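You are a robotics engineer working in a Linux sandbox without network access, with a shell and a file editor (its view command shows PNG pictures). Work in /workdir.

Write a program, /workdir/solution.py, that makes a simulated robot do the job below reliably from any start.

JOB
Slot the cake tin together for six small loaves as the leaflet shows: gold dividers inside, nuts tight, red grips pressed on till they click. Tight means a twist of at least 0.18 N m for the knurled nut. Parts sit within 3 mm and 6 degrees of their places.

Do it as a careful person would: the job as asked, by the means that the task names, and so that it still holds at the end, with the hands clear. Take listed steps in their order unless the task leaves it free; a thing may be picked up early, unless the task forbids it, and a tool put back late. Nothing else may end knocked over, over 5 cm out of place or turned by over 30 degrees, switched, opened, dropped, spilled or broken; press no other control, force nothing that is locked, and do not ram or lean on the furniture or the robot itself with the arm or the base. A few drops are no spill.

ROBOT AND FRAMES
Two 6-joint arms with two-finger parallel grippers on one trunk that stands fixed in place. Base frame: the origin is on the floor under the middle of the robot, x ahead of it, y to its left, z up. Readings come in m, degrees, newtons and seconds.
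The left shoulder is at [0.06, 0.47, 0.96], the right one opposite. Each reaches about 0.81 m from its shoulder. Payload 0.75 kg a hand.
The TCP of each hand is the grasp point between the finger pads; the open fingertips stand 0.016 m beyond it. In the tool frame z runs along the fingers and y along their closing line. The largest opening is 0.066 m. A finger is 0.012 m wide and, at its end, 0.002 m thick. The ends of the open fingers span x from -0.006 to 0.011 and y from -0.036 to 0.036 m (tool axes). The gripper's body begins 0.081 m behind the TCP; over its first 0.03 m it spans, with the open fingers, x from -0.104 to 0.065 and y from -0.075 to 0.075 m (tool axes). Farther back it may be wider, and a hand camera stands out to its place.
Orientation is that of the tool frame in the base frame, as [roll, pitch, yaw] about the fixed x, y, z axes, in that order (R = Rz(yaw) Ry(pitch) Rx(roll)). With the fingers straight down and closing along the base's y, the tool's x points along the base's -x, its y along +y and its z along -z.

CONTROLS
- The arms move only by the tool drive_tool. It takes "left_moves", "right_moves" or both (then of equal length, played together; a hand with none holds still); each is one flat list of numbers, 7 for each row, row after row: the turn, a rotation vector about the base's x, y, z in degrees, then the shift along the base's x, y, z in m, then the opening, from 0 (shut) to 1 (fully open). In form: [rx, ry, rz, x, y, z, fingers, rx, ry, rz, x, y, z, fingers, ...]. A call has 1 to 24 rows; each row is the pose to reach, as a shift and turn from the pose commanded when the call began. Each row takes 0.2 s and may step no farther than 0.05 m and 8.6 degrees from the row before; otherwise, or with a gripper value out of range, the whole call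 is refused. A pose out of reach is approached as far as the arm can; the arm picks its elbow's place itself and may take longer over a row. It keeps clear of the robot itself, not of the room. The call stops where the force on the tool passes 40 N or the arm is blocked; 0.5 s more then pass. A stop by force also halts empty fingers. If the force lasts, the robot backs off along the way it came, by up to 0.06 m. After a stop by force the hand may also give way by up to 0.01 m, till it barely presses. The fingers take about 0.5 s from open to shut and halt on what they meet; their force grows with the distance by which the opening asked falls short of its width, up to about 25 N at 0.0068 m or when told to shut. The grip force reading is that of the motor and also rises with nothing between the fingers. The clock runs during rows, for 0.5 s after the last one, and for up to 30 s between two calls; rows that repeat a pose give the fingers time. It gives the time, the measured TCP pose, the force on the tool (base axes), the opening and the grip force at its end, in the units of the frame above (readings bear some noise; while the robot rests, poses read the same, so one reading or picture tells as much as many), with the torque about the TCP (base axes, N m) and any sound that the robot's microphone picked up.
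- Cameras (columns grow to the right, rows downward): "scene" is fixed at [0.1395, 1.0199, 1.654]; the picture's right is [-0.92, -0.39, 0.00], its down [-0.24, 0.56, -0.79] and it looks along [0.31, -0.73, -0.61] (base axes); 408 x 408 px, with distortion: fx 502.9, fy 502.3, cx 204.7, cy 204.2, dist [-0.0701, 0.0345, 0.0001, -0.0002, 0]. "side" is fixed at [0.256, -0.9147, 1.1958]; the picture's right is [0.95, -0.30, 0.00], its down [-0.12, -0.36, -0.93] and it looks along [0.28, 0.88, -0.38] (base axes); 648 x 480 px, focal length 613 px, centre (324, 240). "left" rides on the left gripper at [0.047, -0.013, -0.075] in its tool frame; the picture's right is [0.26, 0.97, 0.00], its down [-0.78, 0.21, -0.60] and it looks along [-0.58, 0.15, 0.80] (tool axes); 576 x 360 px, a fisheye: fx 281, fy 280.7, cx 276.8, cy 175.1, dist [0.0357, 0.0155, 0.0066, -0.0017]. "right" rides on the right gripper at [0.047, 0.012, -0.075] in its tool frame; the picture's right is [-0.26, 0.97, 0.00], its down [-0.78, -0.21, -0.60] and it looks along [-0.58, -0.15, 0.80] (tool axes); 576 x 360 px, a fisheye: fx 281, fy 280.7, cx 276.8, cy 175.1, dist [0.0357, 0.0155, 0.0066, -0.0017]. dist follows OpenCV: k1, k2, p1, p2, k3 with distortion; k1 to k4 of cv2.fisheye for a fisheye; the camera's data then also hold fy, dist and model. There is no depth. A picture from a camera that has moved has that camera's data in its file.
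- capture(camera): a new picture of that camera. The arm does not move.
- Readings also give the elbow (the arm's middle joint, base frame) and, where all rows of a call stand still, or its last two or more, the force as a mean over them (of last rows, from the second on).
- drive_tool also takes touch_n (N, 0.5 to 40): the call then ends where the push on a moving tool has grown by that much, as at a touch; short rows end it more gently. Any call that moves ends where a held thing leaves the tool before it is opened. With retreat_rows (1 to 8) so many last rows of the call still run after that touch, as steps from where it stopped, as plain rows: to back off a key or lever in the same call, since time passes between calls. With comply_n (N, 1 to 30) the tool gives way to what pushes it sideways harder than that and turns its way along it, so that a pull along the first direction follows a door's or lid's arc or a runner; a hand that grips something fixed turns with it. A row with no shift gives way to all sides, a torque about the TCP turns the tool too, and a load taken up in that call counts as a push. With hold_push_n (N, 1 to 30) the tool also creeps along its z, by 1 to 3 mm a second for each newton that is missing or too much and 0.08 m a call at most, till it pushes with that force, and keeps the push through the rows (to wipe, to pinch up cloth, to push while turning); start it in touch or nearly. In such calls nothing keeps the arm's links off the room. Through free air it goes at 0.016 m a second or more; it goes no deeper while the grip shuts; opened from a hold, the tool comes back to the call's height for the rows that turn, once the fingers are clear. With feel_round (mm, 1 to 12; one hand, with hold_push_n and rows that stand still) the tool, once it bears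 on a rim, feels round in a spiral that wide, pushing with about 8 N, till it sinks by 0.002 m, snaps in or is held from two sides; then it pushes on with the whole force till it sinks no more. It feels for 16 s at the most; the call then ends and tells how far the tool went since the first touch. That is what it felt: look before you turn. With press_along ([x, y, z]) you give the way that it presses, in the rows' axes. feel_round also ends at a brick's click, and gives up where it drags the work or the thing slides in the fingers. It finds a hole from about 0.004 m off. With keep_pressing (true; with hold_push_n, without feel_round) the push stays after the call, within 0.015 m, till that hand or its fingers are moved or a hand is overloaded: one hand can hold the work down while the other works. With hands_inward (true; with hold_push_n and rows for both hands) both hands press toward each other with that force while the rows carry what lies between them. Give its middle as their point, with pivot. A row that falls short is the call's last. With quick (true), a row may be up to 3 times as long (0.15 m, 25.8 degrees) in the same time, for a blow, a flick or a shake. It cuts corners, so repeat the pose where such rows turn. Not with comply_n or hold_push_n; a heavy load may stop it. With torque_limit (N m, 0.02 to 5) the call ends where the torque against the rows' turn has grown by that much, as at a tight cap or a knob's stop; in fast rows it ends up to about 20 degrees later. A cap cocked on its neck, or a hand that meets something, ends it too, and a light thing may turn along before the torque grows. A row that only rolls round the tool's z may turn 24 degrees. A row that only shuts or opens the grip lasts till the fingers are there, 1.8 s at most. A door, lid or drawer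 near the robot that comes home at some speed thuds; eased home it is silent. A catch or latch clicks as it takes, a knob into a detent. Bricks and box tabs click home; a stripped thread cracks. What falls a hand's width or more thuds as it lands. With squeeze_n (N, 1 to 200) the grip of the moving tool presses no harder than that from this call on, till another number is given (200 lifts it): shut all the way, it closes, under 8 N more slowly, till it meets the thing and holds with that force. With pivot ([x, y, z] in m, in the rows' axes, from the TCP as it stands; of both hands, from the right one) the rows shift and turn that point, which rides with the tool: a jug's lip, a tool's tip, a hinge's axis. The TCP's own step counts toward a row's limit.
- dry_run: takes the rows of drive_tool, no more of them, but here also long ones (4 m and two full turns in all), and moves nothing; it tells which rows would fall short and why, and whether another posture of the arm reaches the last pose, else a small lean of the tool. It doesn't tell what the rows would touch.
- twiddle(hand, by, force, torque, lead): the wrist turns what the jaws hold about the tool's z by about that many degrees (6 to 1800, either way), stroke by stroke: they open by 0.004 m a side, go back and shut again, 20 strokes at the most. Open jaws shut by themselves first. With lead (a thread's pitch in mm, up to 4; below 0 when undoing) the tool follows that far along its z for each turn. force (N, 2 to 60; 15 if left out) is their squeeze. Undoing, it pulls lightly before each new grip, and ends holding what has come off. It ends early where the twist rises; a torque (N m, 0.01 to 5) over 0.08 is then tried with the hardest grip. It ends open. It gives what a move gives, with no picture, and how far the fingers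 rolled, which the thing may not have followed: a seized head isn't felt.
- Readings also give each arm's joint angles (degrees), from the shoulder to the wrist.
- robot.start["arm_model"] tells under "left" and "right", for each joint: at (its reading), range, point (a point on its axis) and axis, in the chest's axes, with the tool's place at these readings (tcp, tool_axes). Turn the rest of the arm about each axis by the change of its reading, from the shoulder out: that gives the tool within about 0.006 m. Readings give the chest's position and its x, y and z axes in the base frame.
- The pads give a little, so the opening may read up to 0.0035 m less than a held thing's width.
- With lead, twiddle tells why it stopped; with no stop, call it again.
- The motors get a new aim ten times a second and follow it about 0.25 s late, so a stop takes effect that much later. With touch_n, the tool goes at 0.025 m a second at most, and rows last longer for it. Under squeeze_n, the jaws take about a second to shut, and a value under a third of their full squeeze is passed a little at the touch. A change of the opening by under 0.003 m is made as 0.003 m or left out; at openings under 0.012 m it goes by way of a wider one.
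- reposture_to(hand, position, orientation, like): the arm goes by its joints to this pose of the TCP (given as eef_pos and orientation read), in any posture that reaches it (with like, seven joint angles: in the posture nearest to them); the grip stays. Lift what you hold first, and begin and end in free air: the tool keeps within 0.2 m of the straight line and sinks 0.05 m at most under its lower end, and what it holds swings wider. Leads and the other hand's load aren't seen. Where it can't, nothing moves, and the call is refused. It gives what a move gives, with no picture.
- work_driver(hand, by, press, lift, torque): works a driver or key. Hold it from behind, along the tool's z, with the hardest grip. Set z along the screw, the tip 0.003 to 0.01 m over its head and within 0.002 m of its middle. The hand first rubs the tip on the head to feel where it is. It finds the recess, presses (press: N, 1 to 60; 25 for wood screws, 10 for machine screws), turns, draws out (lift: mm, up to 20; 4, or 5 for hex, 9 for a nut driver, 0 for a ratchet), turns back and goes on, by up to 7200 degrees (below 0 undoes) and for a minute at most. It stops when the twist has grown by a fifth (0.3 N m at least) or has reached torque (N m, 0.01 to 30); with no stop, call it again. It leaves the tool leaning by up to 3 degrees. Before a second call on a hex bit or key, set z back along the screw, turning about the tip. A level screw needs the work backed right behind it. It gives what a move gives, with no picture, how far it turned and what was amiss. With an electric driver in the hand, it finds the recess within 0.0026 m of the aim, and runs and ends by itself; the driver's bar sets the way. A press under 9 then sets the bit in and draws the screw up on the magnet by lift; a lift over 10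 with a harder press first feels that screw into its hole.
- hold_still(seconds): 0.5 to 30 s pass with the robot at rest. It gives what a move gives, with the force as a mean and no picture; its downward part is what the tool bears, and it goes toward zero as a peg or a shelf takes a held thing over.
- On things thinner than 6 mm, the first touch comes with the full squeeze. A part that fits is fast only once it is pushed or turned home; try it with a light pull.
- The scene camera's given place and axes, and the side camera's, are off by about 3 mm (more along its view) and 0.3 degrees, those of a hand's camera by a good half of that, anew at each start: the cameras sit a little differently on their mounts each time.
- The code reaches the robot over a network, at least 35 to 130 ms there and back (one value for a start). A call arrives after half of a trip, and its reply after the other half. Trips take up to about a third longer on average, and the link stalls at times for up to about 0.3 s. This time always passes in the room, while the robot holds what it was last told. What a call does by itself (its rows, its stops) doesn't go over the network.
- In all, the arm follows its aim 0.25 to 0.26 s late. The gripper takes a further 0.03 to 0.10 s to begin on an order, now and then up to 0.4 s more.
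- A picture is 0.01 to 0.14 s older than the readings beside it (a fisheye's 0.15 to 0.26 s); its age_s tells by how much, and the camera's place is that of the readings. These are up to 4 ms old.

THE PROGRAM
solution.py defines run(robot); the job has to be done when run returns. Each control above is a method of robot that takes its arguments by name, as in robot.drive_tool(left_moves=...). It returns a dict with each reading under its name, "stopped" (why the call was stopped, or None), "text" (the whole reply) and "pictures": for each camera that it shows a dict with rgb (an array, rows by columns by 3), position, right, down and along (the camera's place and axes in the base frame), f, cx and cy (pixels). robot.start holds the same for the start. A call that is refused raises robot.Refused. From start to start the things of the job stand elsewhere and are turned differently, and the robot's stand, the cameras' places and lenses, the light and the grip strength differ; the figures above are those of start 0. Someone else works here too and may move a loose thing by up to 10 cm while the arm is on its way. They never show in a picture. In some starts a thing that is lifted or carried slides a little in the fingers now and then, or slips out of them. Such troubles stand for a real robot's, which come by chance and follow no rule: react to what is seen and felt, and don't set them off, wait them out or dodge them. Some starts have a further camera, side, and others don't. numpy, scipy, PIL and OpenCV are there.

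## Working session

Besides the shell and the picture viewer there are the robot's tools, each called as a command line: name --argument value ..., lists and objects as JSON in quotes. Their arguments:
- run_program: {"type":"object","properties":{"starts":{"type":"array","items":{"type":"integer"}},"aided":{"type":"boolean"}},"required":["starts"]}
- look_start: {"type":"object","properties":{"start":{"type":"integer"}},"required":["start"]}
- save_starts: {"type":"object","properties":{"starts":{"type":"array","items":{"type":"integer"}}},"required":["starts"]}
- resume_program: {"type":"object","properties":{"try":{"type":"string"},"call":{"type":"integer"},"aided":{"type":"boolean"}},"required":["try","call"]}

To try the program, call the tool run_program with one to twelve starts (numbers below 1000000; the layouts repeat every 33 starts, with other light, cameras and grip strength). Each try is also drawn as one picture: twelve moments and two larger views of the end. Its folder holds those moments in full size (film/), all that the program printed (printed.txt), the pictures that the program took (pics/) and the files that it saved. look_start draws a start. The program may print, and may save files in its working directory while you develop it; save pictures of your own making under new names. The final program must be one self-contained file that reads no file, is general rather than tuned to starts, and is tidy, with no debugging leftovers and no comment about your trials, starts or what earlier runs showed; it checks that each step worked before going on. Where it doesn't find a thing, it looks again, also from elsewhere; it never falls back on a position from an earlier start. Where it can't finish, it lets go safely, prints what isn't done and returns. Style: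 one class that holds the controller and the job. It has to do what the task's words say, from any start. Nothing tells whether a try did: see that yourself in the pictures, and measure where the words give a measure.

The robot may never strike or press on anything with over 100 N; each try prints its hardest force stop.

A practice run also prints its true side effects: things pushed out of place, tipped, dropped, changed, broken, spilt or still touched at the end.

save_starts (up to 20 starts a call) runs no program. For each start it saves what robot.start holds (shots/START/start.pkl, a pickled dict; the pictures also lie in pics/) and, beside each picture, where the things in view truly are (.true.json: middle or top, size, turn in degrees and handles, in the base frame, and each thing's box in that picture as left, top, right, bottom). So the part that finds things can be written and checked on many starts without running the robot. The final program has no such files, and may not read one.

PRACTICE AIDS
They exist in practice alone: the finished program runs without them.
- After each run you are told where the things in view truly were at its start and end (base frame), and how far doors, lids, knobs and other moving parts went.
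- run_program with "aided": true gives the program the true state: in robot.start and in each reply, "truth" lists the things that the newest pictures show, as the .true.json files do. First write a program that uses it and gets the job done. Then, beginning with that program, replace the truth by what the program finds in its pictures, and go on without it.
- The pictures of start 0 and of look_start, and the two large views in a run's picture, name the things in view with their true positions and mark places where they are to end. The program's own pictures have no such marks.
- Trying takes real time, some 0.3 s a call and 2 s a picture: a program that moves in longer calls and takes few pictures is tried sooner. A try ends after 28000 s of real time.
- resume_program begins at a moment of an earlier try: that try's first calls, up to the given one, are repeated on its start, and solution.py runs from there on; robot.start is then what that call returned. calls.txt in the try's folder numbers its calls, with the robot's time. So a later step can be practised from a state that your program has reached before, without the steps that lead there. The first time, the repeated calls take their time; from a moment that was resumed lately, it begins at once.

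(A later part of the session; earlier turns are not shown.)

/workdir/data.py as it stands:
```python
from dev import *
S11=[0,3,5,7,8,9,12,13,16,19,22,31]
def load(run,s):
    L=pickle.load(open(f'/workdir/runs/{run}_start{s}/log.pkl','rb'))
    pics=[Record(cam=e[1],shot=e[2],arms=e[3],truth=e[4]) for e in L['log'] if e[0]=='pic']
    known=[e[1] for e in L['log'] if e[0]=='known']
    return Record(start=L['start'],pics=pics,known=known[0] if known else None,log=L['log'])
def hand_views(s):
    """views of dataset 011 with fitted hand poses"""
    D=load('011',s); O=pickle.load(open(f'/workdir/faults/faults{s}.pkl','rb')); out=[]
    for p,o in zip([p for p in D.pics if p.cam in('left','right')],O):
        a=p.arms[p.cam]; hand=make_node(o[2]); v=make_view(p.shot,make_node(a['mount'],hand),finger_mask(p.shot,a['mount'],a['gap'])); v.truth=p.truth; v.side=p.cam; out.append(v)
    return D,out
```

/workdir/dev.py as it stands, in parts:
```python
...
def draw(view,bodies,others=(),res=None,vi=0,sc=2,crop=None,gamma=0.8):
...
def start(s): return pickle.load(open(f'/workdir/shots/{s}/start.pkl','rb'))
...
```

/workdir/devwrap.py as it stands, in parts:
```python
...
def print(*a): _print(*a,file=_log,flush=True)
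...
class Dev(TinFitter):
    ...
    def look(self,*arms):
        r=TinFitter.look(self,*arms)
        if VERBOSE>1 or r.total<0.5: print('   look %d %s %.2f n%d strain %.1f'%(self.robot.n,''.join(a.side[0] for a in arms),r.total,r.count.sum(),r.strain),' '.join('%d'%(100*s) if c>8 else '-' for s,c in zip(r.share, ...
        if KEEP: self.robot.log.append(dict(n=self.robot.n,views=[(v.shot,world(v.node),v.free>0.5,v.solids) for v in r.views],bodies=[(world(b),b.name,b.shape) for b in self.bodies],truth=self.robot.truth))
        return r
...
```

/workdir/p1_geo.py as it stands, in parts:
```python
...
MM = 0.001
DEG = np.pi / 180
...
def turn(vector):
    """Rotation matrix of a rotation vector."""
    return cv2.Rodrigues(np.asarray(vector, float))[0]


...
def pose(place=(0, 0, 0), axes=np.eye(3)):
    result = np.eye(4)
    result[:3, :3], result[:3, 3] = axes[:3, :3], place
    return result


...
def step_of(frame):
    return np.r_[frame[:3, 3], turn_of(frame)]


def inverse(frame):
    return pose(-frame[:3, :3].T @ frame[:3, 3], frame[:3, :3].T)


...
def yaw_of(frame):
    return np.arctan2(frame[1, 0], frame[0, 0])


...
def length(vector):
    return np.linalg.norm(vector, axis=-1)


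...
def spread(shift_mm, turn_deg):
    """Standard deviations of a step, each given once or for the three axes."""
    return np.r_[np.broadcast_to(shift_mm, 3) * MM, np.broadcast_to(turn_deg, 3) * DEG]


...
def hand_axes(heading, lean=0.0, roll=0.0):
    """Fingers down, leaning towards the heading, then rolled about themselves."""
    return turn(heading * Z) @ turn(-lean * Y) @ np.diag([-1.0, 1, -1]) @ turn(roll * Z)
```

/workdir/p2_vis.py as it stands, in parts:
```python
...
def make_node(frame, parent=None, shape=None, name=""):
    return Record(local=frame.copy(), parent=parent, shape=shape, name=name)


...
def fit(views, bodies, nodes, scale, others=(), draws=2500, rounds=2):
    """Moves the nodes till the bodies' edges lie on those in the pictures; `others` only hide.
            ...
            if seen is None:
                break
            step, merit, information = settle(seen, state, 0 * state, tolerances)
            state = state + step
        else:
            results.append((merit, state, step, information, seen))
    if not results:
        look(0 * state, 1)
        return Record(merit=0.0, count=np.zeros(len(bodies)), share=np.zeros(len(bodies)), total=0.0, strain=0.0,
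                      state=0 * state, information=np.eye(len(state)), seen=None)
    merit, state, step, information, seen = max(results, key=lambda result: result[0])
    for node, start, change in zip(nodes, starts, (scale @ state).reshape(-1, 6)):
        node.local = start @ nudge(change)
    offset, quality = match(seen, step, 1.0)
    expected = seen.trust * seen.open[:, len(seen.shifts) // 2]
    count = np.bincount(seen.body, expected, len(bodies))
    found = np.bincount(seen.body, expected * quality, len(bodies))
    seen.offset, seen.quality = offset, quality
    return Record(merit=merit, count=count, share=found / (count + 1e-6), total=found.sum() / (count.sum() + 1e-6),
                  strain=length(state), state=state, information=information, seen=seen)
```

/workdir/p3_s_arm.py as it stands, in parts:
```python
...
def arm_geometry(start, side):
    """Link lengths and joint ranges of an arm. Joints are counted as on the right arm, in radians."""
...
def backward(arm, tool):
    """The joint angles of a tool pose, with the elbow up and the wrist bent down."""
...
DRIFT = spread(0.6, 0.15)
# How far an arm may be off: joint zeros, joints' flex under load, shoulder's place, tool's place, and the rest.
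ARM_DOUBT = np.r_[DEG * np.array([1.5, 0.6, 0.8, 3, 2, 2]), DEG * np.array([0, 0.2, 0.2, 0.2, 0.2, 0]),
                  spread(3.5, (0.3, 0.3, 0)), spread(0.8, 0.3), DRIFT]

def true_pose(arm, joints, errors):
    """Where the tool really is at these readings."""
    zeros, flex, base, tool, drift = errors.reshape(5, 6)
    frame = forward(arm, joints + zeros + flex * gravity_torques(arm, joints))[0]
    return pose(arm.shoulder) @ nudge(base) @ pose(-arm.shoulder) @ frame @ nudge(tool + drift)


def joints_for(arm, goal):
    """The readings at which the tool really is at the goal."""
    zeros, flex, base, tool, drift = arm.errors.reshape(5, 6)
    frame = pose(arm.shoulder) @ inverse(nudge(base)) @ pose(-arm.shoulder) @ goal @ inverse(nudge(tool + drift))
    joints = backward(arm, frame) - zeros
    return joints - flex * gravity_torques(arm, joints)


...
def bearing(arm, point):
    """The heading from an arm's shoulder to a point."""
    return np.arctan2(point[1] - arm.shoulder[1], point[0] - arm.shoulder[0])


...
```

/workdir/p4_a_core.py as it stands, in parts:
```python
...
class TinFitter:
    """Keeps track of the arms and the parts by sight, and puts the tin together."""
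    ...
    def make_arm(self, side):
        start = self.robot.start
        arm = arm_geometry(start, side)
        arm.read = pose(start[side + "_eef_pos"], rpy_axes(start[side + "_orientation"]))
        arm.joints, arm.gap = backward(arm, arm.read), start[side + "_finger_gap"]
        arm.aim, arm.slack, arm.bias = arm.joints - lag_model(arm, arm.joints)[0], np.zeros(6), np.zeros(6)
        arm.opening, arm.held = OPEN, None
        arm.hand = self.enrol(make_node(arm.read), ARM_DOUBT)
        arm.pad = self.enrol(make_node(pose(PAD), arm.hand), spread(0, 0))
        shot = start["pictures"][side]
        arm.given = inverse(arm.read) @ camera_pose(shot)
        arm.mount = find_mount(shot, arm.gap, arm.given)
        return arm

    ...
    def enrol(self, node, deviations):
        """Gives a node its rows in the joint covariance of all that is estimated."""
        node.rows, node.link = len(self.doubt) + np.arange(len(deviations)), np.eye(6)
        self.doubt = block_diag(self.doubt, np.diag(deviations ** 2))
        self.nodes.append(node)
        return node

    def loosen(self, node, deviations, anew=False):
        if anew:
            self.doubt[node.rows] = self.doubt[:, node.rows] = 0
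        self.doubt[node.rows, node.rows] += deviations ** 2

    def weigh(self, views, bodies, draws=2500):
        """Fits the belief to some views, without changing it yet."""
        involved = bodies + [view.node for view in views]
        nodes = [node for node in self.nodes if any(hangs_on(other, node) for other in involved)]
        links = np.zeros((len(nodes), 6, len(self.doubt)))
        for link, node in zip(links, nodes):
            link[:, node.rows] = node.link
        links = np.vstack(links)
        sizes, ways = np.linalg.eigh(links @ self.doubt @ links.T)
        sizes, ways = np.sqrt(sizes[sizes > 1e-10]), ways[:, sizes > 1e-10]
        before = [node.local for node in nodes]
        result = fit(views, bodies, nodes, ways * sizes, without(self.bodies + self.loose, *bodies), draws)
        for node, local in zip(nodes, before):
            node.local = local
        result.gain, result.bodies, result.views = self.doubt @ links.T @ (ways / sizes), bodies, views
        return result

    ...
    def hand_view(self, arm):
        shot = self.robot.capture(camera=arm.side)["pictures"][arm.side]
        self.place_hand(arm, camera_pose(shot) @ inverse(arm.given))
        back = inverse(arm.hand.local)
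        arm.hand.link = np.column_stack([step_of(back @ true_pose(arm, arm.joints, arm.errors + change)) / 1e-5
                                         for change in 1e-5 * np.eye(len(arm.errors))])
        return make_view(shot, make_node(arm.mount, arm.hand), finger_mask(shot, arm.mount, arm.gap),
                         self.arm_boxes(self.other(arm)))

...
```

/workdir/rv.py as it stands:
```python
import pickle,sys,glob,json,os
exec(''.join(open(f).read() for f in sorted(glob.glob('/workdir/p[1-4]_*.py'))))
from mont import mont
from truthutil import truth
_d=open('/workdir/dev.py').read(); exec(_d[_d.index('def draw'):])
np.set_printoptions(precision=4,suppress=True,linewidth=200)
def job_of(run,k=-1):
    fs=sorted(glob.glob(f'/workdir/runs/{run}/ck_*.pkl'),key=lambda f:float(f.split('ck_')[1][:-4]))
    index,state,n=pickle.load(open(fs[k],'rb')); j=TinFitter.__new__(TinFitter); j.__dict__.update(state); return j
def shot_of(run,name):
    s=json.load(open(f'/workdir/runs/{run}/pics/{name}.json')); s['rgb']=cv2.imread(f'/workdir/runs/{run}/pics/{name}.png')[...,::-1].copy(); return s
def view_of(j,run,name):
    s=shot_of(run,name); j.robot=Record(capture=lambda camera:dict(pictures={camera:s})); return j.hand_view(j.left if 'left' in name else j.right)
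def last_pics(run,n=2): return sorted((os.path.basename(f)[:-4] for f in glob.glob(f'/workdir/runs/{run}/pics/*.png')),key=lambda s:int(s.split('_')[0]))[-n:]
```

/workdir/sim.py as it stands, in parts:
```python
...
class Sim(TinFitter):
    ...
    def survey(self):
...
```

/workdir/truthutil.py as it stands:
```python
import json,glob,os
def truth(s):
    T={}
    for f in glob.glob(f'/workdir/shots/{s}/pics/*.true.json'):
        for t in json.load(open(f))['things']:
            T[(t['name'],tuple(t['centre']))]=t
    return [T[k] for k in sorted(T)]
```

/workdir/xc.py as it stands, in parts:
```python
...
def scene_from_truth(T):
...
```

```bash
cd /workdir && sed -n '/^def draw/,$p' dev.py; cat mont.py; cat > t14.py <<'E'
exec(open('/workdir/rv.py').read())
out=[]
for run in ('036_start1','036_start3'):
    j=job_of(run); names=[n for n in last_pics(run,8) if 'right' in n]; print(names)
    v=view_of(j,run,names[-1]); r=j.weigh([v],j.bodies); print(r.total,r.share.round(2),j.right.errors[:6]/DEG, np.sqrt(np.diag(j.doubt)[j.right.hand.rows][:6])/DEG)
    print('mount diff',step_of(inverse(j.right.given)@j.right.mount)/spread(1,1))
    T=truth(int(run.split('start')[1])); print(j.large.local[:3,3],yaw_of(j.large.local)/DEG,[ (t['centre'],t['yaw']) for t in T if 'large' in t['name']])
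    out.append(draw(v,j.bodies))
cv2.imwrite('v/a.png',np.vstack(out))
E
python t14.py
```

```text
def draw(view,bodies,others=(),res=None,vi=0,sc=2,crop=None,gamma=0.8):
    im=(255*(view.shot['rgb'][...,::-1]/255.)**gamma).astype(np.uint8)
    im=cv2.resize(im,None,fx=sc,fy=sc,interpolation=cv2.INTER_CUBIC)
    S=edge_samples(view,bodies,[(world(b),b.shape.boxes) for b in list(bodies)+list(others)])
    def P(p): return tuple(int(round(v*16)) for v in ((p+0.5)*sc-0.5))
    if len(S.at):
      fr=pick_up(view.free,S.at[None])[0]
      for a,n,w,f in zip(S.at,S.normal,S.width,fr):
        if f<0.99: continue
        for s in (-.5,.5): cv2.circle(im,P(a+s*w*n),10,(0,255,0),-1,cv2.LINE_AA,4)
    if res is not None and res.seen is not None:
        m=(res.seen.view==vi)&(res.seen.quality<0.2)&res.seen.open[:,len(res.seen.shifts)//2]
        for a in res.seen.at[m]: cv2.circle(im,P(a),14,(255,0,255),-1,cv2.LINE_AA,4)
    if crop: im=im[int(crop[1]*sc):int(crop[3]*sc),int(crop[0]*sc):int(crop[2]*sc)]
    return im
def scene_from_truth(T):
    g=lambda n:[t for t in T if t['name']==n]
    p=g('tin floor plate')[0]; plate=make_node(flat(*p['centre'][:2],TABLE,p['yaw']*DEG),shape=PLATE,name='plate')
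    m=g('middle divider')[0]; F=flat(*m['centre'][:2],TABLE,m['yaw']*DEG)@flat(0,-0.075,0)
    small=make_node(F,shape=SMALL_STAND,name='small')
    cw=g('cross divider')+g('end wall'); c=np.mean([t['centre'] for t in cw],0)
    large=make_node(flat(c[0],c[1],TABLE,cw[0]['yaw']*DEG),shape=LARGE_STAND,name='large')
    walls=[make_node(flat(0,y,BOARD_THICK),small,LONG_WALL) for y in SMALL_ROWS]+[make_node(flat(0,y,BOARD_THICK),large,CROSS_WALL) for y in LARGE_ROWS]
    return plate,small,large,walls
def start(s): return pickle.load(open(f'/workdir/shots/{s}/start.pkl','rb'))
def read_pose(d,c): return pose(d[c+'_eef_pos'],rpy_axes(d[c+'_orientation']))
def given_mount(d,c): return inverse(read_pose(d,c))@camera_pose(d['pictures'][c])
def rectify(shot,cam,F,u,v,w,ur,vr,res=10,gamma=0.6,grid=5):
    """plane in frame F through point w, axes u, v (mm ranges)"""
    us=np.arange(ur[0],ur[1],1/res); vs=np.arange(vr[1],vr[0],-1/res)
    P=(us[None,:,None]*u+vs[:,None,None]*v+np.array(w))*MM
    px=project(shot,apply(inverse(cam)@F,P)).astype(np.float32)
    im=cv2.remap(shot['rgb'][...,::-1].copy(),px[...,0],px[...,1],cv2.INTER_CUBIC)
    im=(255*(im/255.)**gamma).astype(np.uint8)
    for a in range(int(np.ceil(ur[0]/grid))*grid,int(ur[1]),grid):
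        if a%(2*grid)==0: cv2.putText(im,str(a),(int((a-ur[0])*res)-8,12),0,0.4,(0,255,255),1)
        for b in range(int(np.ceil(vr[0]/grid))*grid,int(vr[1]),grid): cv2.circle(im,(int((a-ur[0])*res),int((vr[1]-b)*res)),1,(0,255,0),-1)
    for b in range(int(np.ceil(vr[0]/grid))*grid,int(vr[1]),grid):
        if b%(2*grid)==0: cv2.putText(im,str(b),(0,int((vr[1]-b)*res)+4),0,0.4,(0,255,255),1)
    return im
import cv2,numpy as np,sys,glob
def mont(ims,c):
    h=max(i.shape[0] for i in ims); w=max(i.shape[1] for i in ims)
    r=(len(ims)+c-1)//c
    M=np.zeros((r*h,c*w,3),np.uint8)
    for k,i in enumerate(ims):
        M[k//c*h:k//c*h+i.shape[0],k%c*w:k%c*w+i.shape[1]]=i
    return M
if __name__=='__main__':
    out,c,sc=sys.argv[1],int(sys.argv[2]),float(sys.argv[3])
    ims=[]
    for f in sys.argv[4:]:
        im=cv2.imread(f); im=cv2.resize(im,None,fx=sc,fy=sc,interpolation=cv2.INTER_CUBIC if sc>1 else cv2.INTER_AREA)
        cv2.putText(im,f.split('/')[-1][:-4],(3,14),0,0.5,(0,255,0),1); ims.append(im)
    cv2.imwrite(out,mont(ims,c))
['037_right', '038_right', '043_right', '044_right']
0.2642295136783225 [0.   0.   0.   0.   0.23 0.28 0.37 0.23 0.2  0.28] [-0.077  -0.7469 -0.5654 -1.6888  0.2524 -4.1654] [0.2358 0.478  0.5944 0.2097 0.4586 0.3736]
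mount diff [ 1.036  -0.2224 -0.7365 -0.0985 -0.0829  0.1152]
[ 0.5537 -0.3264  0.74  ] -4.335852017937826 []
['035_right', '036_right', '041_right', '042_right']
0.1528475476603296 [0.   0.   0.   0.   0.06 0.03 0.13 0.31 0.11 0.11] [-2.3928 -0.2864 -1.2106  1.3009 -1.9779 -4.2728] [0.2609 0.4817 0.5633 0.2016 0.432  0.3912]
mount diff [ 1.0577  0.5544  3.2972 -0.1888 -0.0844  0.115 ]
[ 0.506  -0.3155  0.74  ] -0.7441632433680087 []
```

View /workdir/v/a.png

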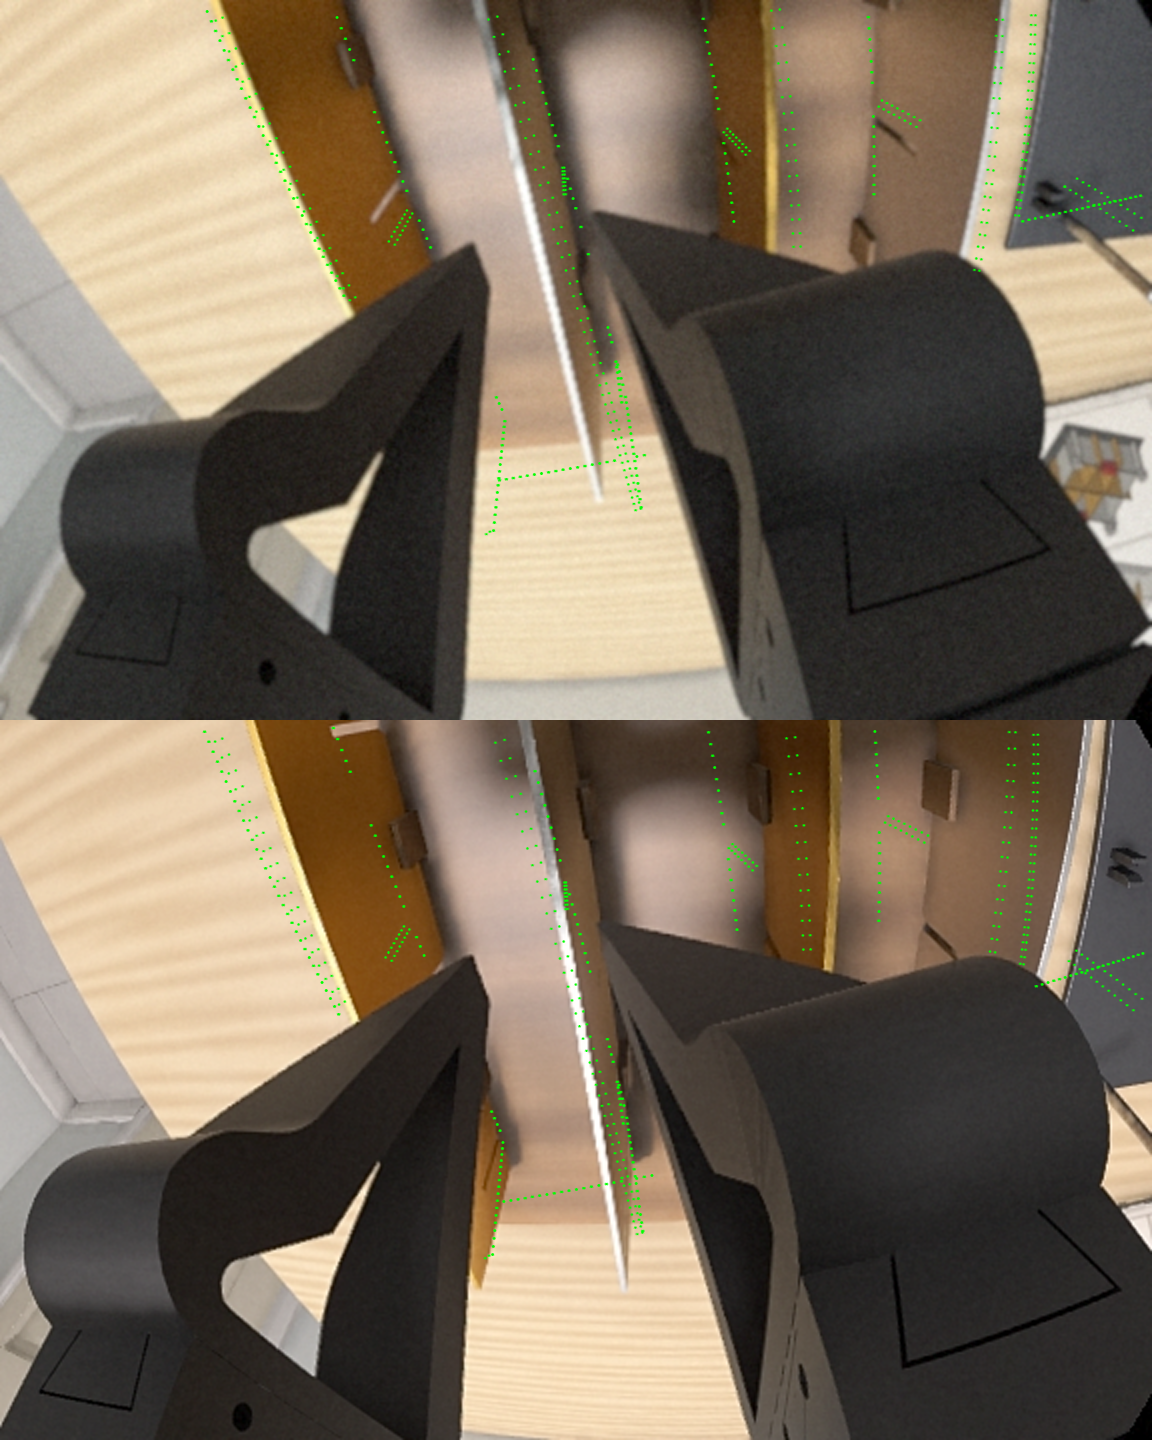

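```bash
cd /workdir && cat > t14.py <<'E'
exec(open('/workdir/rv.py').read())
np.set_printoptions(precision=1)
for run in ('036_start1','036_start3'):
    j=job_of(run); names=[n for n in last_pics(run,100) if 'right' in n]; print(run,names, j.right.errors[:6]/DEG,j.right.errors[6:12]/DEG,j.right.errors[12:18]/spread(1,1))
    T=truth(int(run.split('start')[1])); pl,sm,lg,walls=scene_from_truth(T)
    print(' belief err',(j.plate.local-pl.local)[:2,3]/MM,(j.large.local-lg.local)[:2,3]/MM)
    for n in names[1:]:
        v=view_of(j,run,n); A=j.right
        node=make_node(A.hand.local); v.node.parent=node
        best=None
        for k in range(3):
            node.local=A.hand.local.copy()
            r=fit([v],[pl,sm,lg]+walls,[node],spread(4*(k+1),1.5*(k+1)),draws=8000,rounds=3)
            if best is None or r.total>best[0]: best=(r.total,node.local)
        print(' ',n,'j',A.joints/DEG,'%.2f'%best[0],'true-belief(tool)',step_of(inverse(A.hand.local)@best[1])/spread(1,1),'true-read',step_of(inverse(A.read)@best[1])/spread(1,1))
E
python t14.py
```

```text
036_start1 ['000_right', '005_right', '011_right', '025_right', '026_right', '031_right', '032_right', '037_right', '038_right', '043_right', '044_right'] [-0.1 -0.7 -0.6 -1.7  0.3 -4.2] [ 0.   0.3 -0.2  0.   0.   0. ] [ 1.8 -1.9  8.   0.1  0.1  0. ]
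 belief err [3. 1.] [ 2.7 -0.4]
  005_right j [ 48.1  29.6  51.5   4.7 102.7  49.5] 0.63 true-belief(tool) [ 6.7  7.6  0.9  2.4 -3.4 -2.2] true-read [-2.7  4.1  1.5  3.8 -3.3 -6. ]
  011_right j [19.8 -4.7 99.3  1.6 87.4 23.1] 0.63 true-belief(tool) [ 6.8  3.3 11.   3.7 -2.  -3.4] true-read [-1.2 -3.4  0.8  4.8 -2.2 -7.7]
  025_right j [14.5 31.8 80.6  0.6 67.  23.5] 0.82 true-belief(tool) [ 3.2  8.3 -2.4  3.2 -2.5 -4.6] true-read [-2.3  1.7  0.1  4.6 -1.5 -9.5]
  026_right j [14.5 31.8 80.6  0.6 67.  23.5] 0.82 true-belief(tool) [ 3.3  8.3 -2.4  3.2 -2.5 -4.6] true-read [-2.3  1.7  0.1  4.6 -1.5 -9.5]
  031_right j [14.5 31.6 81.3  0.6 66.  23.5] 0.82 true-belief(tool) [ 3.2  8.1 -2.1  3.2 -2.5 -4.7] true-read [-2.3  1.5  0.4  4.5 -1.5 -9.6]
  032_right j [14.5 31.5 81.4  0.6 66.  23.5] 0.82 true-belief(tool) [ 3.1  8.  -2.1  3.2 -2.5 -4.7] true-read [-2.4  1.5  0.3  4.5 -1.5 -9.6]
  037_right j [14.4 31.  82.   0.3 65.5 23.5] 0.81 true-belief(tool) [ 3.   8.2 -2.2  3.2 -2.4 -4.7] true-read [-2.6  1.8  0.1  4.5 -1.5 -9.6]
  038_right j [14.4 31.  82.   0.3 65.5 23.5] 0.81 true-belief(tool) [ 3.1  8.2 -2.2  3.2 -2.5 -4.7] true-read [-2.5  1.8  0.2  4.5 -1.5 -9.6]
  043_right j [14.4 30.9 82.1  0.2 65.4 23.9] 0.82 true-belief(tool) [ 3.1  8.3 -2.1  3.1 -2.5 -4.7] true-read [-2.6  1.9  0.2  4.5 -1.5 -9.6]
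  044_right j [14.4 30.9 82.1  0.2 65.4 23.9] 0.82 true-belief(tool) [ 3.2  8.3 -2.2  3.2 -2.5 -4.7] true-read [-2.5  1.9  0.1  4.5 -1.5 -9.6]
036_start3 ['000_right', '005_right', '011_right', '023_right', '024_right', '029_right', '030_right', '035_right', '036_right', '041_right', '042_right'] [-2.4 -0.3 -1.2  1.3 -2.  -4.3] [ 0.   0.2 -0.2 -0.  -0.   0. ] [ 5.6  1.8  6.3 -0.1 -0.1  0. ]
 belief err [ 2.6 -1.3] [ 1.8 -2.5]
  005_right j [ 48.3  29.8  51.4   4.3 102.8  49.2] 0.68 true-belief(tool) [22.2 -0.3  8.4  7.5 -2.3 -0.5] true-read [-4.8  1.2  2.2  4.6 -3.2 -2.7]
  011_right j [ 21.1  -5.5 101.8  -0.1  88.9  22.8] 0.72 true-belief(tool) [21.3 -4.4 14.5  7.8  1.2 -2.2] true-read [-1.9 -5.   1.   5.5 -1.4 -4. ]
  023_right j [18.6 23.3 96.3 -1.4 62.8 21.6] 0.81 true-belief(tool) [20.8  5.1  6.   6.8  1.7 -4.7] true-read [-5.  -1.4 -0.1  5.  -0.4 -6. ]
  024_right j [18.6 23.3 96.3 -1.4 62.7 21.6] 0.81 true-belief(tool) [20.6  5.   6.   6.8  1.8 -4.7] true-read [-5.2 -1.4 -0.1  5.  -0.4 -6. ]
  029_right j [18.6 23.8 96.3 -1.4 62.6 21.6] 0.81 true-belief(tool) [20.9  5.2  5.7  6.8  1.6 -4.8] true-read [-4.8 -1.3 -0.3  5.  -0.5 -6. ]
  030_right j [18.6 23.9 96.3 -1.4 62.6 21.6] 0.81 true-belief(tool) [21.2  5.3  5.7  6.8  1.6 -4.8] true-read [-4.5 -1.2 -0.3  5.  -0.5 -6. ]
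  035_right j [18.6 23.9 96.  -1.5 62.8 21.6] 0.85 true-belief(tool) [23.8  5.2  5.8  6.9  1.3 -4.9] true-read [-1.9 -1.4 -0.1  5.1 -0.8 -6.2]
  036_right j [18.6 23.9 96.  -1.5 62.8 21.6] 0.81 true-belief(tool) [20.5  5.1  5.8  6.8  1.7 -4.7] true-read [-5.1 -1.5 -0.1  5.  -0.3 -6. ]
  041_right j [18.6 23.6 96.3 -1.5 62.5 21.6] 0.85 true-belief(tool) [23.5  5.4  6.1  6.9  1.4 -4.9] true-read [-2.2 -1.2  0.2  5.1 -0.8 -6.2]
  042_right j [18.6 23.6 96.3 -1.5 62.5 21.6] 0.85 true-belief(tool) [23.6  5.4  6.   6.9  1.4 -4.9] true-read [-2.1 -1.2  0.1  5.1 -0.7 -6.2]
```

```bash
cd /workdir && cat t4.py | head -50; python - <<'E'
import pickle,numpy as np
np.set_printoptions(precision=3,suppress=True,linewidth=200)
d=pickle.load(open('/workdir/faults/faults3.pkl','rb')); print(type(d),len(d)); print(d[0] if isinstance(d,list) else list(d)[:3])
E
ls faults
```

```text
from data import *
def feats(arm,read,kind):
    q=backward(arm,read); J=jacobian(arm,q); R=read[:3,:3]
    Jt=np.vstack([R.T@J[:3],R.T@J[3:]])
    tau=gravity_torques(arm,q)
    blocks={'joint':Jt*2*DEG,'flex':Jt*tau*0.5*DEG,'tool':np.diag(spread(2,1.5)),
      'base':np.block([[R.T,-R.T@np.cross(np.eye(3),read[:3,3]-arm.shoulder).T*-1*-1],[0*R,R.T]])*spread(3,0.5),
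      'sin':np.hstack([Jt*np.sin(q),Jt*np.cos(q)])*1*DEG,'lin':Jt*q*1*DEG}
    return np.hstack([blocks[k] for k in kind])
for kind in (['tool'],['joint'],['joint','tool'],['joint','tool','base'],['joint','tool','base','flex'],['joint','tool','base','lin'],['joint','tool','base','sin'],['joint','tool','base','sin','flex']):
    E=[];W=[]
    for s in S11:
        O=[x for x in pickle.load(open(f'/tmp/faults{s}.pkl','rb')) if x[0]=='left']; arm=arm_geometry(start(s),'left')
        A=[feats(arm,x[1],kind) for x in O]; y=[step_of(inverse(x[1])@x[2]) for x in O]
        N=[np.linalg.inv(x[4]+np.diag(spread(0.7,0.15)**2)) for x in O]
        for i in range(len(O)):
            H=np.eye(A[0].shape[1])+sum(A[j].T@N[j]@A[j] for j in range(len(O)) if j!=i)
            w=np.linalg.solve(H,sum(A[j].T@N[j]@y[j] for j in range(len(O)) if j!=i))
            E.append((y[i]-A[i]@w)/spread(1,1))
        W.append(w)
    print(kind,np.sqrt(np.mean(np.square(E),0)).round(2)); 
    if kind==['joint','tool','base','flex']: print(np.array(W).round(1))
<class 'list'> 17
('left', array([[-0.986,  0.09 , -0.14 ,  0.339],
       [ 0.089,  0.996,  0.016,  0.299],
       [ 0.141,  0.004, -0.99 ,  1.038],
       [ 0.   ,  0.   ,  0.   ,  1.   ]]), array([[-0.989,  0.057, -0.134,  0.337],
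       [ 0.057,  0.998,  0.004,  0.299],
       [ 0.134, -0.004, -0.991,  1.036],
       [ 0.   ,  0.   ,  0.   ,  1.   ]]), np.float64(0.7955685089828771), array([[ 0.,  0.,  0.,  0., -0., -0.],
       [ 0.,  0.,  0.,  0., -0.,  0.],
       [ 0.,  0.,  0.,  0., -0.,  0.],
       [ 0.,  0.,  0.,  0., -0.,  0.],
       [-0., -0., -0., -0.,  0., -0.],
       [-0.,  0.,  0.,  0., -0.,  0.]]), array([-1., -1., -1., -1.,  1., -1.]))
faults0.pkl
faults12.pkl
faults13.pkl
faults16.pkl
faults19.pkl
faults22.pkl
faults3.pkl
faults31.pkl
faults5.pkl
faults7.pkl
faults8.pkl
faults9.pkl
```

```bash
cd /workdir && cat data.py; cat > t14.py <<'E'
exec(open('/workdir/rv.py').read())
np.set_printoptions(precision=1)
for s in (0,3,5,7,8,9,12,13,16,19,22,31):
    O=pickle.load(open(f'faults/faults{s}.pkl','rb')); st=pickle.load(open(f'shots/{s}/start.pkl','rb'))
    for side in('left','right'):
        o=[x for x in O if x[0]==side]; arm=arm_geometry(st,side)
        D=np.array([step_of(inverse(x[1])@x[2])/spread(1,1) for x in o])
        print(s,side,len(o),D.mean(0),D.std(0))
        if s==3 and side=='right':
            for x,d in zip(o,D): print('    ',backward(arm,x[1])/DEG,d)
E
python t14.py
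```

```text
from dev import *
S11=[0,3,5,7,8,9,12,13,16,19,22,31]
def load(run,s):
    L=pickle.load(open(f'/workdir/runs/{run}_start{s}/log.pkl','rb'))
    pics=[Record(cam=e[1],shot=e[2],arms=e[3],truth=e[4]) for e in L['log'] if e[0]=='pic']
    known=[e[1] for e in L['log'] if e[0]=='known']
    return Record(start=L['start'],pics=pics,known=known[0] if known else None,log=L['log'])
def hand_views(s):
    """views of dataset 011 with fitted hand poses"""
    D=load('011',s); O=pickle.load(open(f'/workdir/faults/faults{s}.pkl','rb')); out=[]
    for p,o in zip([p for p in D.pics if p.cam in('left','right')],O):
        a=p.arms[p.cam]; hand=make_node(o[2]); v=make_view(p.shot,make_node(a['mount'],hand),finger_mask(p.shot,a['mount'],a['gap'])); v.truth=p.truth; v.side=p.cam; out.append(v)
    return D,out
0 left 15 [ 0.1 -0.4  1.  -0.5  0.3  0.2] [1.1 0.6 1.1 0.4 0.5 0.3]
0 right 2 [-0.1  1.8 -1.7 -2.5  0.7 -1.4] [1.5 0.1 0.1 0.3 0.5 0. ]
3 left 15 [ 0.9  0.1  0.9  0.1 -0.4 -2.1] [1.2 0.7 1.2 0.3 0.2 0.3]
3 right 2 [-1.5 -1.5  2.2  5.3 -1.4 -2.7] [4.2 2.8 0.2 0.4 0.7 0.7]
     [ 50.9  37.9  37.5   3.4 108.8  42. ] [-5.7  1.3  2.4  4.9 -2.1 -2. ]
     [18.4 -0.4 94.9  1.8 93.1 13.1] [ 2.7 -4.3  2.   5.7 -0.8 -3.3]
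5 left 15 [ 0.4 -2.8 -1.   3.2 -2.1 -1.9] [2.  1.9 0.8 1.6 1.8 1.3]
5 right 2 [-0.4  0.1  1.4  0.8  0.4 -3.2] [2.2 0.1 0.6 0.1 0.1 0.1]
7 left 15 [ 3.3  1.7  0.7  1.7  1.2 -0.7] [1.5 2.3 0.6 0.8 1.  0.6]
7 right 2 [-1.7 -1.3  1.1  5.5 -3.3  1.5] [1.7 5.7 1.1 0.9 1.3 0.9]
8 left 15 [-1.1 -0.6  0.7 -2.3  0.4  1.3] [1.3 1.9 1.  0.7 1.5 0.8]
8 right 2 [ 0.7 -1.2 -1.  -3.1  2.6 -1.6] [2.5 2.2 1.3 1.1 1.  0.3]
9 left 15 [ 1.3  2.5  1.6 -2.2  1.8  0.2] [1.6 1.4 1.7 1.3 1.3 1.1]
9 right 2 [ 0.7 -2.3 -0.3 -1.4  2.  -1. ] [2.2 2.4 0.7 0.7 0.5 0.3]
12 left 15 [ 0.6  3.2  0.5 -2.2  2.6  2.6] [1.4 1.8 1.6 1.9 1.3 1.2]
12 right 2 [-2.8 -3.6  0.   2.   1.3 -2.1] [1.6 0.2 0.2 0.3 0.3 0.3]
13 left 15 [-0.9 -1.6  1.3 -1.2 -0.6 -2.7] [1.6 1.9 0.9 0.5 0.9 0.3]
13 right 2 [-1.1 -1.5  2.5  3.9 -0.1 -0.1] [1.6 0.4 0.5 0.1 0.5 0.5]
16 left 15 [ 1.1 -0.5 -0.2  2.1 -0.3 -0.7] [0.8 1.1 0.9 0.5 1.1 0.9]
16 right 2 [ 1.5  1.6  1.9 -0.9 -0.6 -4.8] [1.3 0.5 1.9 0.  0.5 0. ]
19 left 15 [ 1.1 -0.6 -0.5  1.2 -0.7  2.6] [0.8 1.  0.5 0.6 0.7 0.4]
19 right 2 [-1.7 -4.9 -0.1  4.2 -0.  -1.2] [2.5 2.  1.4 0.2 0.5 0.7]
22 left 15 [ 0.1 -0.8  0.5  0.2 -1.  -1.4] [1.3 1.2 1.3 0.7 0.3 0.2]
22 right 2 [ 0.1 -1.4 -0.3 -0.9  0.7  3. ] [1.3 1.1 1.5 0.  0.4 0.1]
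31 left 15 [ 2.5  0.4  0.4  1.8  0.3 -2.7] [1.6 1.5 1.2 0.4 0.9 0.8]
31 right 2 [ 0.9 -0.4 -1.  -1.8  1.2 -2.4] [0.8 1.9 1.1 0.2 0.5 0.2]
```

```bash
cd /workdir && cat > t14.py <<'E'
exec(open('/workdir/rv.py').read())
np.set_printoptions(precision=1)
D0=np.r_[DEG*np.array([3,2,2,5,4,5]),ARM_DOUBT[6:24],np.zeros(6)]
E=[]
for s in (0,3,5,7,8,9,12,13,16,19,22,31):
    O=[x for x in pickle.load(open(f'faults/faults{s}.pkl','rb')) if x[0]=='left']; st=pickle.load(open(f'shots/{s}/start.pkl','rb')); arm=arm_geometry(st,'left')
    e=np.zeros(30)
    for it in range(3):
        H=np.eye(30); g=-np.divide(e,D0,out=np.zeros(30),where=D0>0)
        for x in O:
            q=backward(arm,x[1]); P=true_pose(arm,q,e); A=np.column_stack([step_of(inverse(P)@true_pose(arm,q,e+c))/1e-5 for c in 1e-5*np.eye(30)])*D0
            N=np.linalg.inv(x[4]+np.diag(spread(0.7,0.15)**2)); H+=A.T@N@A; g+=A.T@N@step_of(inverse(P)@x[2])
        e=e+D0*np.linalg.solve(H,g)
    E.append((arm,e)); print(s,e[:6]/DEG,e[6:12]/DEG,e[12:18]/spread(1,1),e[18:24]/spread(1,1))
for lean in (0,20):
  for r in (0.3,0.4,0.5,0.58):
    row=[]
    for z in (0.78,0.9,1.04):
        d=[]
        for arm,e in E:
            T=pose((*(arm.shoulder[:2]+r*np.array([np.cos(-.5),np.sin(-.5)])),z),hand_axes(-.5,lean*DEG)); d.append((true_pose(arm,backward(arm,T),e)-T)[:3,3]@turn(-.5*Z)/MM)
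        row.append(np.sqrt(np.mean(np.square(d),0)))
    print(lean,r,*row)
E
python t14.py
```

```text
0 [-0.1  0.1  0.1  0.7  0.2 -0.1] [ 0.   0.  -0.1 -0.  -0.   0. ] [-1.8 -2.4  0.3  0.3 -0.1  0. ] [ 0.   0.5  0.1  0.1 -0.1 -0. ]
3 [ 0.3  0.1  0.2 -0.6 -0.6 -1.6] [ 0. -0. -0. -0. -0.  0.] [-1.5  0.1  0.1  0.2 -0.2  0. ] [ 0.5  0.3  0.1 -0.   0.  -0. ]
5 [ 1.6 -0.4  0.1 -4.6 -1.1  1.5] [ 0.   0.  -0.1 -0.   0.   0. ] [-5.9  1.5  0.1  0.   0.3  0. ] [0.5 0.3 0.1 0.1 0.  0. ]
7 [ 0.6  0.3  0.2 -1.8  2.1  0.6] [ 0.  -0.  -0.1 -0.  -0.   0. ] [ 5.4  1.3 -0.9  0.  -0.3  0. ] [-0.   0.2  0.1  0.  -0.   0. ]
8 [-0.9 -0.3 -0.1  2.9 -0.2 -0.5] [ 0.   0.  -0.1 -0.  -0.1  0. ] [-3.5 -2.6 -0.7  0.3  0.3  0. ] [ 0.   0.1  0.3  0.2  0.1 -0. ]
9 [-0.8 -0.1  0.3  3.2  1.1 -1.9] [ 0.   0.  -0.1  0.  -0.   0. ] [ 3.1 -3.7 -0.5  0.4 -0.1  0. ] [ 0.6  0.2  0.  -0.  -0.  -0. ]
12 [-1.   0.  -0.3  3.5  2.2  0.3] [ 0.   0.  -0.1  0.  -0.   0. ] [ 3.  -4.   0.2  0.5  0.2  0. ] [0.1 0.8 0.  0.1 0.1 0. ]
13 [-0.3  0.   0.6  1.  -1.4 -3.3] [ 0.   0.  -0.1 -0.  -0.   0. ] [-5.1 -1.5  0.9  0.2 -0.3  0. ] [ 0.   0.3  0.2  0.   0.1 -0. ]
16 [ 0.8 -0.2  0.2 -2.6  0.2  1.1] [ 0.  0. -0. -0. -0.  0.] [0.5 2.3 0.1 0.  0.1 0. ] [-0.2 -0.1  0.2  0.2  0.   0. ]
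19 [ 0.6 -0.2  0.5 -1.7 -0.7  3.7] [ 0.  -0.  -0.1 -0.  -0.   0. ] [-1.4  0.9  1.4  0.1  0.2  0. ] [ 0.3 -0.2  0.1  0.2  0.1  0. ]
22 [ 0.3 -0.5  1.  -0.8 -1.8 -0.8] [ 0.   0.  -0.1 -0.  -0.   0. ] [-3.2 -0.7  1.9  0.3 -0.   0. ] [ 0.6  0.6  0.   0.1  0.1 -0. ]
31 [ 0.8  0.3  0.7 -2.5  0.1 -0.6] [ 0. -0. -0. -0.  0.  0.] [ 2.9  1.4  1.4  0.1 -0.4  0. ] [ 0.3  0.1 -0.3  0.2  0.2 -0. ]
0 0.3 [2.  2.1 0.8] [1.4 2.8 0.6] [1.1 3.7 0.9]
0 0.4 [1.6 2.1 0.9] [1.2 2.2 0.7] [1.1 2.6 0.7]
0 0.5 [1.3 2.2 1.1] [1.1 2.  0.9] [1.2 1.9 0.9]
0 0.58 [1.1 2.3 1.3] [1.2 2.  1.2] [34.8  2.1 17.2]
20 0.3 [2.3 5.  1.9] [1.4 2.  1.6] [1.  3.  1.7]
20 0.4 [1.9 4.8 2. ] [1.3 2.4 1.7] [1.1 2.1 1.7]
20 0.5 [1.5 4.5 2.1] [1.2 2.7 1.8] [1.  1.9 1.8]
20 0.58 [1.2 4.1 2.1] [1.  2.8 2. ] [1.1 2.  1.9]
```

```bash
cd /workdir && python - <<'E'
s=open('p3_s_arm.py').read()
s=s.replace("""ARM_DOUBT = np.r_[DEG * np.array([1.5, 0.6, 0.8, 3, 2, 2]), DEG * np.array([0, 0.2, 0.2, 0.2, 0.2, 0]),
                  spread(3.5, (0.3, 0.3, 0)), spread(0.8, 0.3), DRIFT]""","""ARM_DOUBT = np.r_[DEG * np.array([3, 0.7, 0.9, 4, 2.5, 3.5]), DEG * np.array([0, 0.2, 0.2, 0.2, 0.2, 0]),
                  spread((5, 4, 2.5), (0.3, 0.3, 0)), spread(0.8, 0.3), DRIFT]""")
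s=s.replace('''def joints_for(arm, goal):''','''def error_link(arm, joints, errors):
    """How the tool shifts and turns, in its own axes, with each of an arm's errors."""
    back = inverse(true_pose(arm, joints, errors))
    return np.column_stack([step_of(back @ true_pose(arm, joints, errors + change)) / 1e-5
                            for change in 1e-5 * np.eye(len(errors))])


def arm_doubt(arm):
    """The covariance of an arm's errors: together they turn the hand by degrees, but shift it by millimetres only."""
    place = (0.45, arm.shoulder[1] / 2, 0.9)
    link = error_link(arm, backward(arm, pose(place, hand_axes(bearing(arm, place)))), 0 * ARM_DOUBT)[:3]
    doubt = np.diag(ARM_DOUBT ** 2)
    return doubt - doubt @ link.T @ np.linalg.solve(link @ doubt @ link.T + (3 * MM) ** 2 * np.eye(3), link @ doubt)


def joints_for(arm, goal):''')
open('p3_s_arm.py','w').write(s)

s=open('p2_vis.py').read()
s=s.replace("""        return Record(merit=0.0, count=np.zeros(len(bodies)), share=np.zeros(len(bodies)), total=0.0, strain=0.0,
                      state=0 * state, information=np.eye(len(state)), seen=None)""","""        return Record(merit=0.0, count=np.zeros(len(bodies)), share=np.zeros(len(bodies)), total=0.0, strain=0.0,
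                      by_view=np.zeros(len(views)), state=0 * state, information=np.eye(len(state)), seen=None)""")
s=s.replace("""    seen.offset, seen.quality = offset, quality
""","""    seen.offset, seen.quality = offset, quality
    by_view = np.bincount(seen.view, expected * quality, len(views)) / (np.bincount(seen.view, expected, len(views)) + 1e-6)
""").replace("strain=length(state), state=state,","by_view=by_view, strain=length(state), state=state,")
open('p2_vis.py','w').write(s)

s=open('p4_a_core.py').read()
s=s.replace("""        arm.hand = self.enrol(make_node(arm.read), ARM_DOUBT)
""","""        arm.hand = self.enrol(make_node(arm.read), ARM_DOUBT)
        self.forget_errors(arm)
""")
s=s.replace('''    def weigh(self, views''','''    def forget_errors(self, arm):
        self.loosen(arm.hand, ARM_DOUBT, anew=True)
        self.doubt[np.ix_(arm.hand.rows, arm.hand.rows)] = arm_doubt(arm)

    def weigh(self, views''')
s=s.replace("""        back = inverse(arm.hand.local)
        arm.hand.link = np.column_stack([step_of(back @ true_pose(arm, arm.joints, arm.errors + change)) / 1e-5
                                         for change in 1e-5 * np.eye(len(arm.errors))])
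""","")
s=s.replace("""        links = np.zeros((len(nodes), 6, len(self.doubt)))
""","""        links = np.zeros((len(nodes), 6, len(self.doubt)))
        for arm in self.arms:
            arm.hand.link = error_link(arm, arm.joints, arm.errors)
""")
open('p4_a_core.py','w').write(s)
E
cat > replay.py <<'E'
exec(open('/workdir/rv.py').read())
_d=open('/workdir/dev.py').read(); exec(_d[_d.index('def scene_from_truth'):_d.index('def start')])
time=Record(sleep=lambda s:0,time=__import__('time').time)
np.set_printoptions(precision=2)
class Tape:
    def __init__(self,run):
        self.run=run; self.s=int(run.split('start')[1]); self.start=pickle.load(open(f'/workdir/shots/{self.s%33 if self.s>39 else self.s}/start.pkl','rb'))
        self.names=last_pics(run,10000); first=[n for n in self.names if n.startswith('000')]
        self.start['pictures']={n[4:]:shot_of(run,n) for n in first}; self.names=[n for n in self.names if n not in first]; self.k=0
    def capture(self,camera):
        # pictures of the next capture call for that camera
        while not self.names[self.k].endswith(camera): self.k+=1
        n=self.names[self.k]; self.k+=1; self.last=n
        return dict(pictures={camera:shot_of(self.run,n)})
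class Re(TinFitter):
    def fly(self,*a): pass
    def believe(self,r):
        TinFitter.believe(self,r)
        if LOUD: print('   believe',[v.node.name or 'hand' for v in r.views],r.by_view,'strain %.1f'%r.strain,self.left.errors[:6]/DEG,self.right.errors[:6]/DEG)
LOUD=True
E
cat > t14.py <<'E'
exec(open('/workdir/replay.py').read())
for run in sys.argv[1:]:
    j=Re(Tape(run)); print(run,j.robot.names[:14])
    try: j.survey()
    except Exception as e: print(repr(e))
E
python t14.py 036_start1 036_start3 036_start12
```

```text
036_start1 ['004_left', '005_right', '006_scene', '007_side', '010_left', '011_right', '012_scene', '013_side', '016_left', '018_left', '021_left', '025_right', '026_right', '027_scene']
   believe ['hand', 'hand', 'scene', 'side'] [0.78 0.76 0.72 0.62] strain 3.0 [ 0.88 -0.09  0.11 -2.1  -0.33  0.31] [ 1.73 -0.01  0.07 -4.17 -0.46 -4.49]
   believe ['hand', 'hand', 'scene', 'side'] [0.78 0.8  0.73 0.78] strain 3.4 [ 0.55 -0.14  0.13 -2.08 -0.25 -0.06] [ 1.59  0.    0.17 -4.56  0.02 -5.37]
   believe ['hand', 'hand', 'scene', 'side'] [0.79 0.78 0.74 0.78] strain 2.8 [ 0.56 -0.09  0.16 -2.13 -0.35 -0.17] [ 1.39  0.02  0.16 -4.49  0.16 -5.55]
   believe ['hand', 'hand', 'scene', 'side'] [0.79 0.78 0.72 0.82] strain 3.7 [ 0.67 -0.33  0.23 -2.38 -0.21 -0.06] [ 1.47 -0.47  0.36 -4.84 -0.53 -5.65]
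036_start3 ['004_left', '005_right', '006_scene', '007_side', '010_left', '011_right', '012_scene', '013_side', '016_left', '018_left', '023_right', '024_right', '025_scene', '026_side']
   believe ['hand', 'hand', 'scene', 'side'] [0.79 0.54 0.72 0.62] strain 2.7 [ 0.34  0.    0.25 -0.59 -0.97 -1.51] [ 2.04 -0.01  0.05 -5.67 -0.27  2.09]
   believe ['hand', 'hand', 'scene', 'side'] [0.79 0.57 0.71 0.79] strain 7.1 [ 0.34 -0.16  0.28 -0.67 -0.75 -1.39] [ 0.08  0.02  0.49 -4.59  0.42 -1.69]
   believe ['hand', 'hand', 'scene', 'side'] [0.8  0.5  0.71 0.8 ] strain 3.1 [ 0.31 -0.09  0.3  -0.54 -0.87 -1.57] [-0.01  0.03  0.5  -4.76  0.31 -2.  ]
   believe ['hand', 'hand', 'scene', 'side'] [0.81 0.8  0.73 0.79] strain 8.4 [ 0.42 -0.29  0.31 -0.85 -0.79 -1.48] [-0.04 -0.75  0.92 -5.76 -0.63 -3.09]
036_start12 ['004_left', '005_right', '006_scene', '007_side', '010_left', '011_right', '012_scene', '013_side', '015_left', '017_right', '018_scene', '019_side', '021_left', '022_right']
   believe ['hand', 'hand', 'scene', 'side'] [0.75 0.51 0.58 0.72] strain 3.5 [-1.47  0.11 -0.02  3.51  1.58 -0.21] [ 1.77 -0.03  0.24 -5.49 -1.41  2.01]
   believe ['hand', 'hand', 'scene', 'side'] [0.75 0.39 0.62 0.72] strain 4.6 [-0.62  0.04  0.08  3.33  1.61  0.73] [ 0.57 -0.05  0.46 -4.3  -1.02 -0.05]
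   believe ['hand', 'hand', 'scene', 'side'] [0.77 0.31 0.65 0.73] strain 2.2 [-0.53 -0.01  0.15  3.36  1.56  0.93] [ 0.48 -0.04  0.46 -4.12 -0.84 -0.13]
   believe ['hand', 'hand', 'scene', 'side'] [0.75 0.31 0.63 0.73] strain 6.3 [-0.91  0.02 -0.05  3.09  1.6   0.57] [ 0.4  -0.77 -0.68 -4.21 -0.56 -0.29]
   believe ['hand', 'hand', 'scene', 'side'] [0.78 0.23 0.66 0.73] strain 2.0 [-0.85  0.11 -0.21  3.27  1.55  0.66] [ 0.29 -0.79 -0.73 -4.26 -0.48 -0.41]
   believe ['hand', 'hand', 'scene', 'side'] [0.79 0.37 0.66 0.74] strain 5.5 [-0.99  0.05 -0.19  3.33  1.55  0.51] [ 0.61 -0.57 -0.66 -4.32 -0.61 -0.21]
RuntimeError("can't make out the pegs")
```

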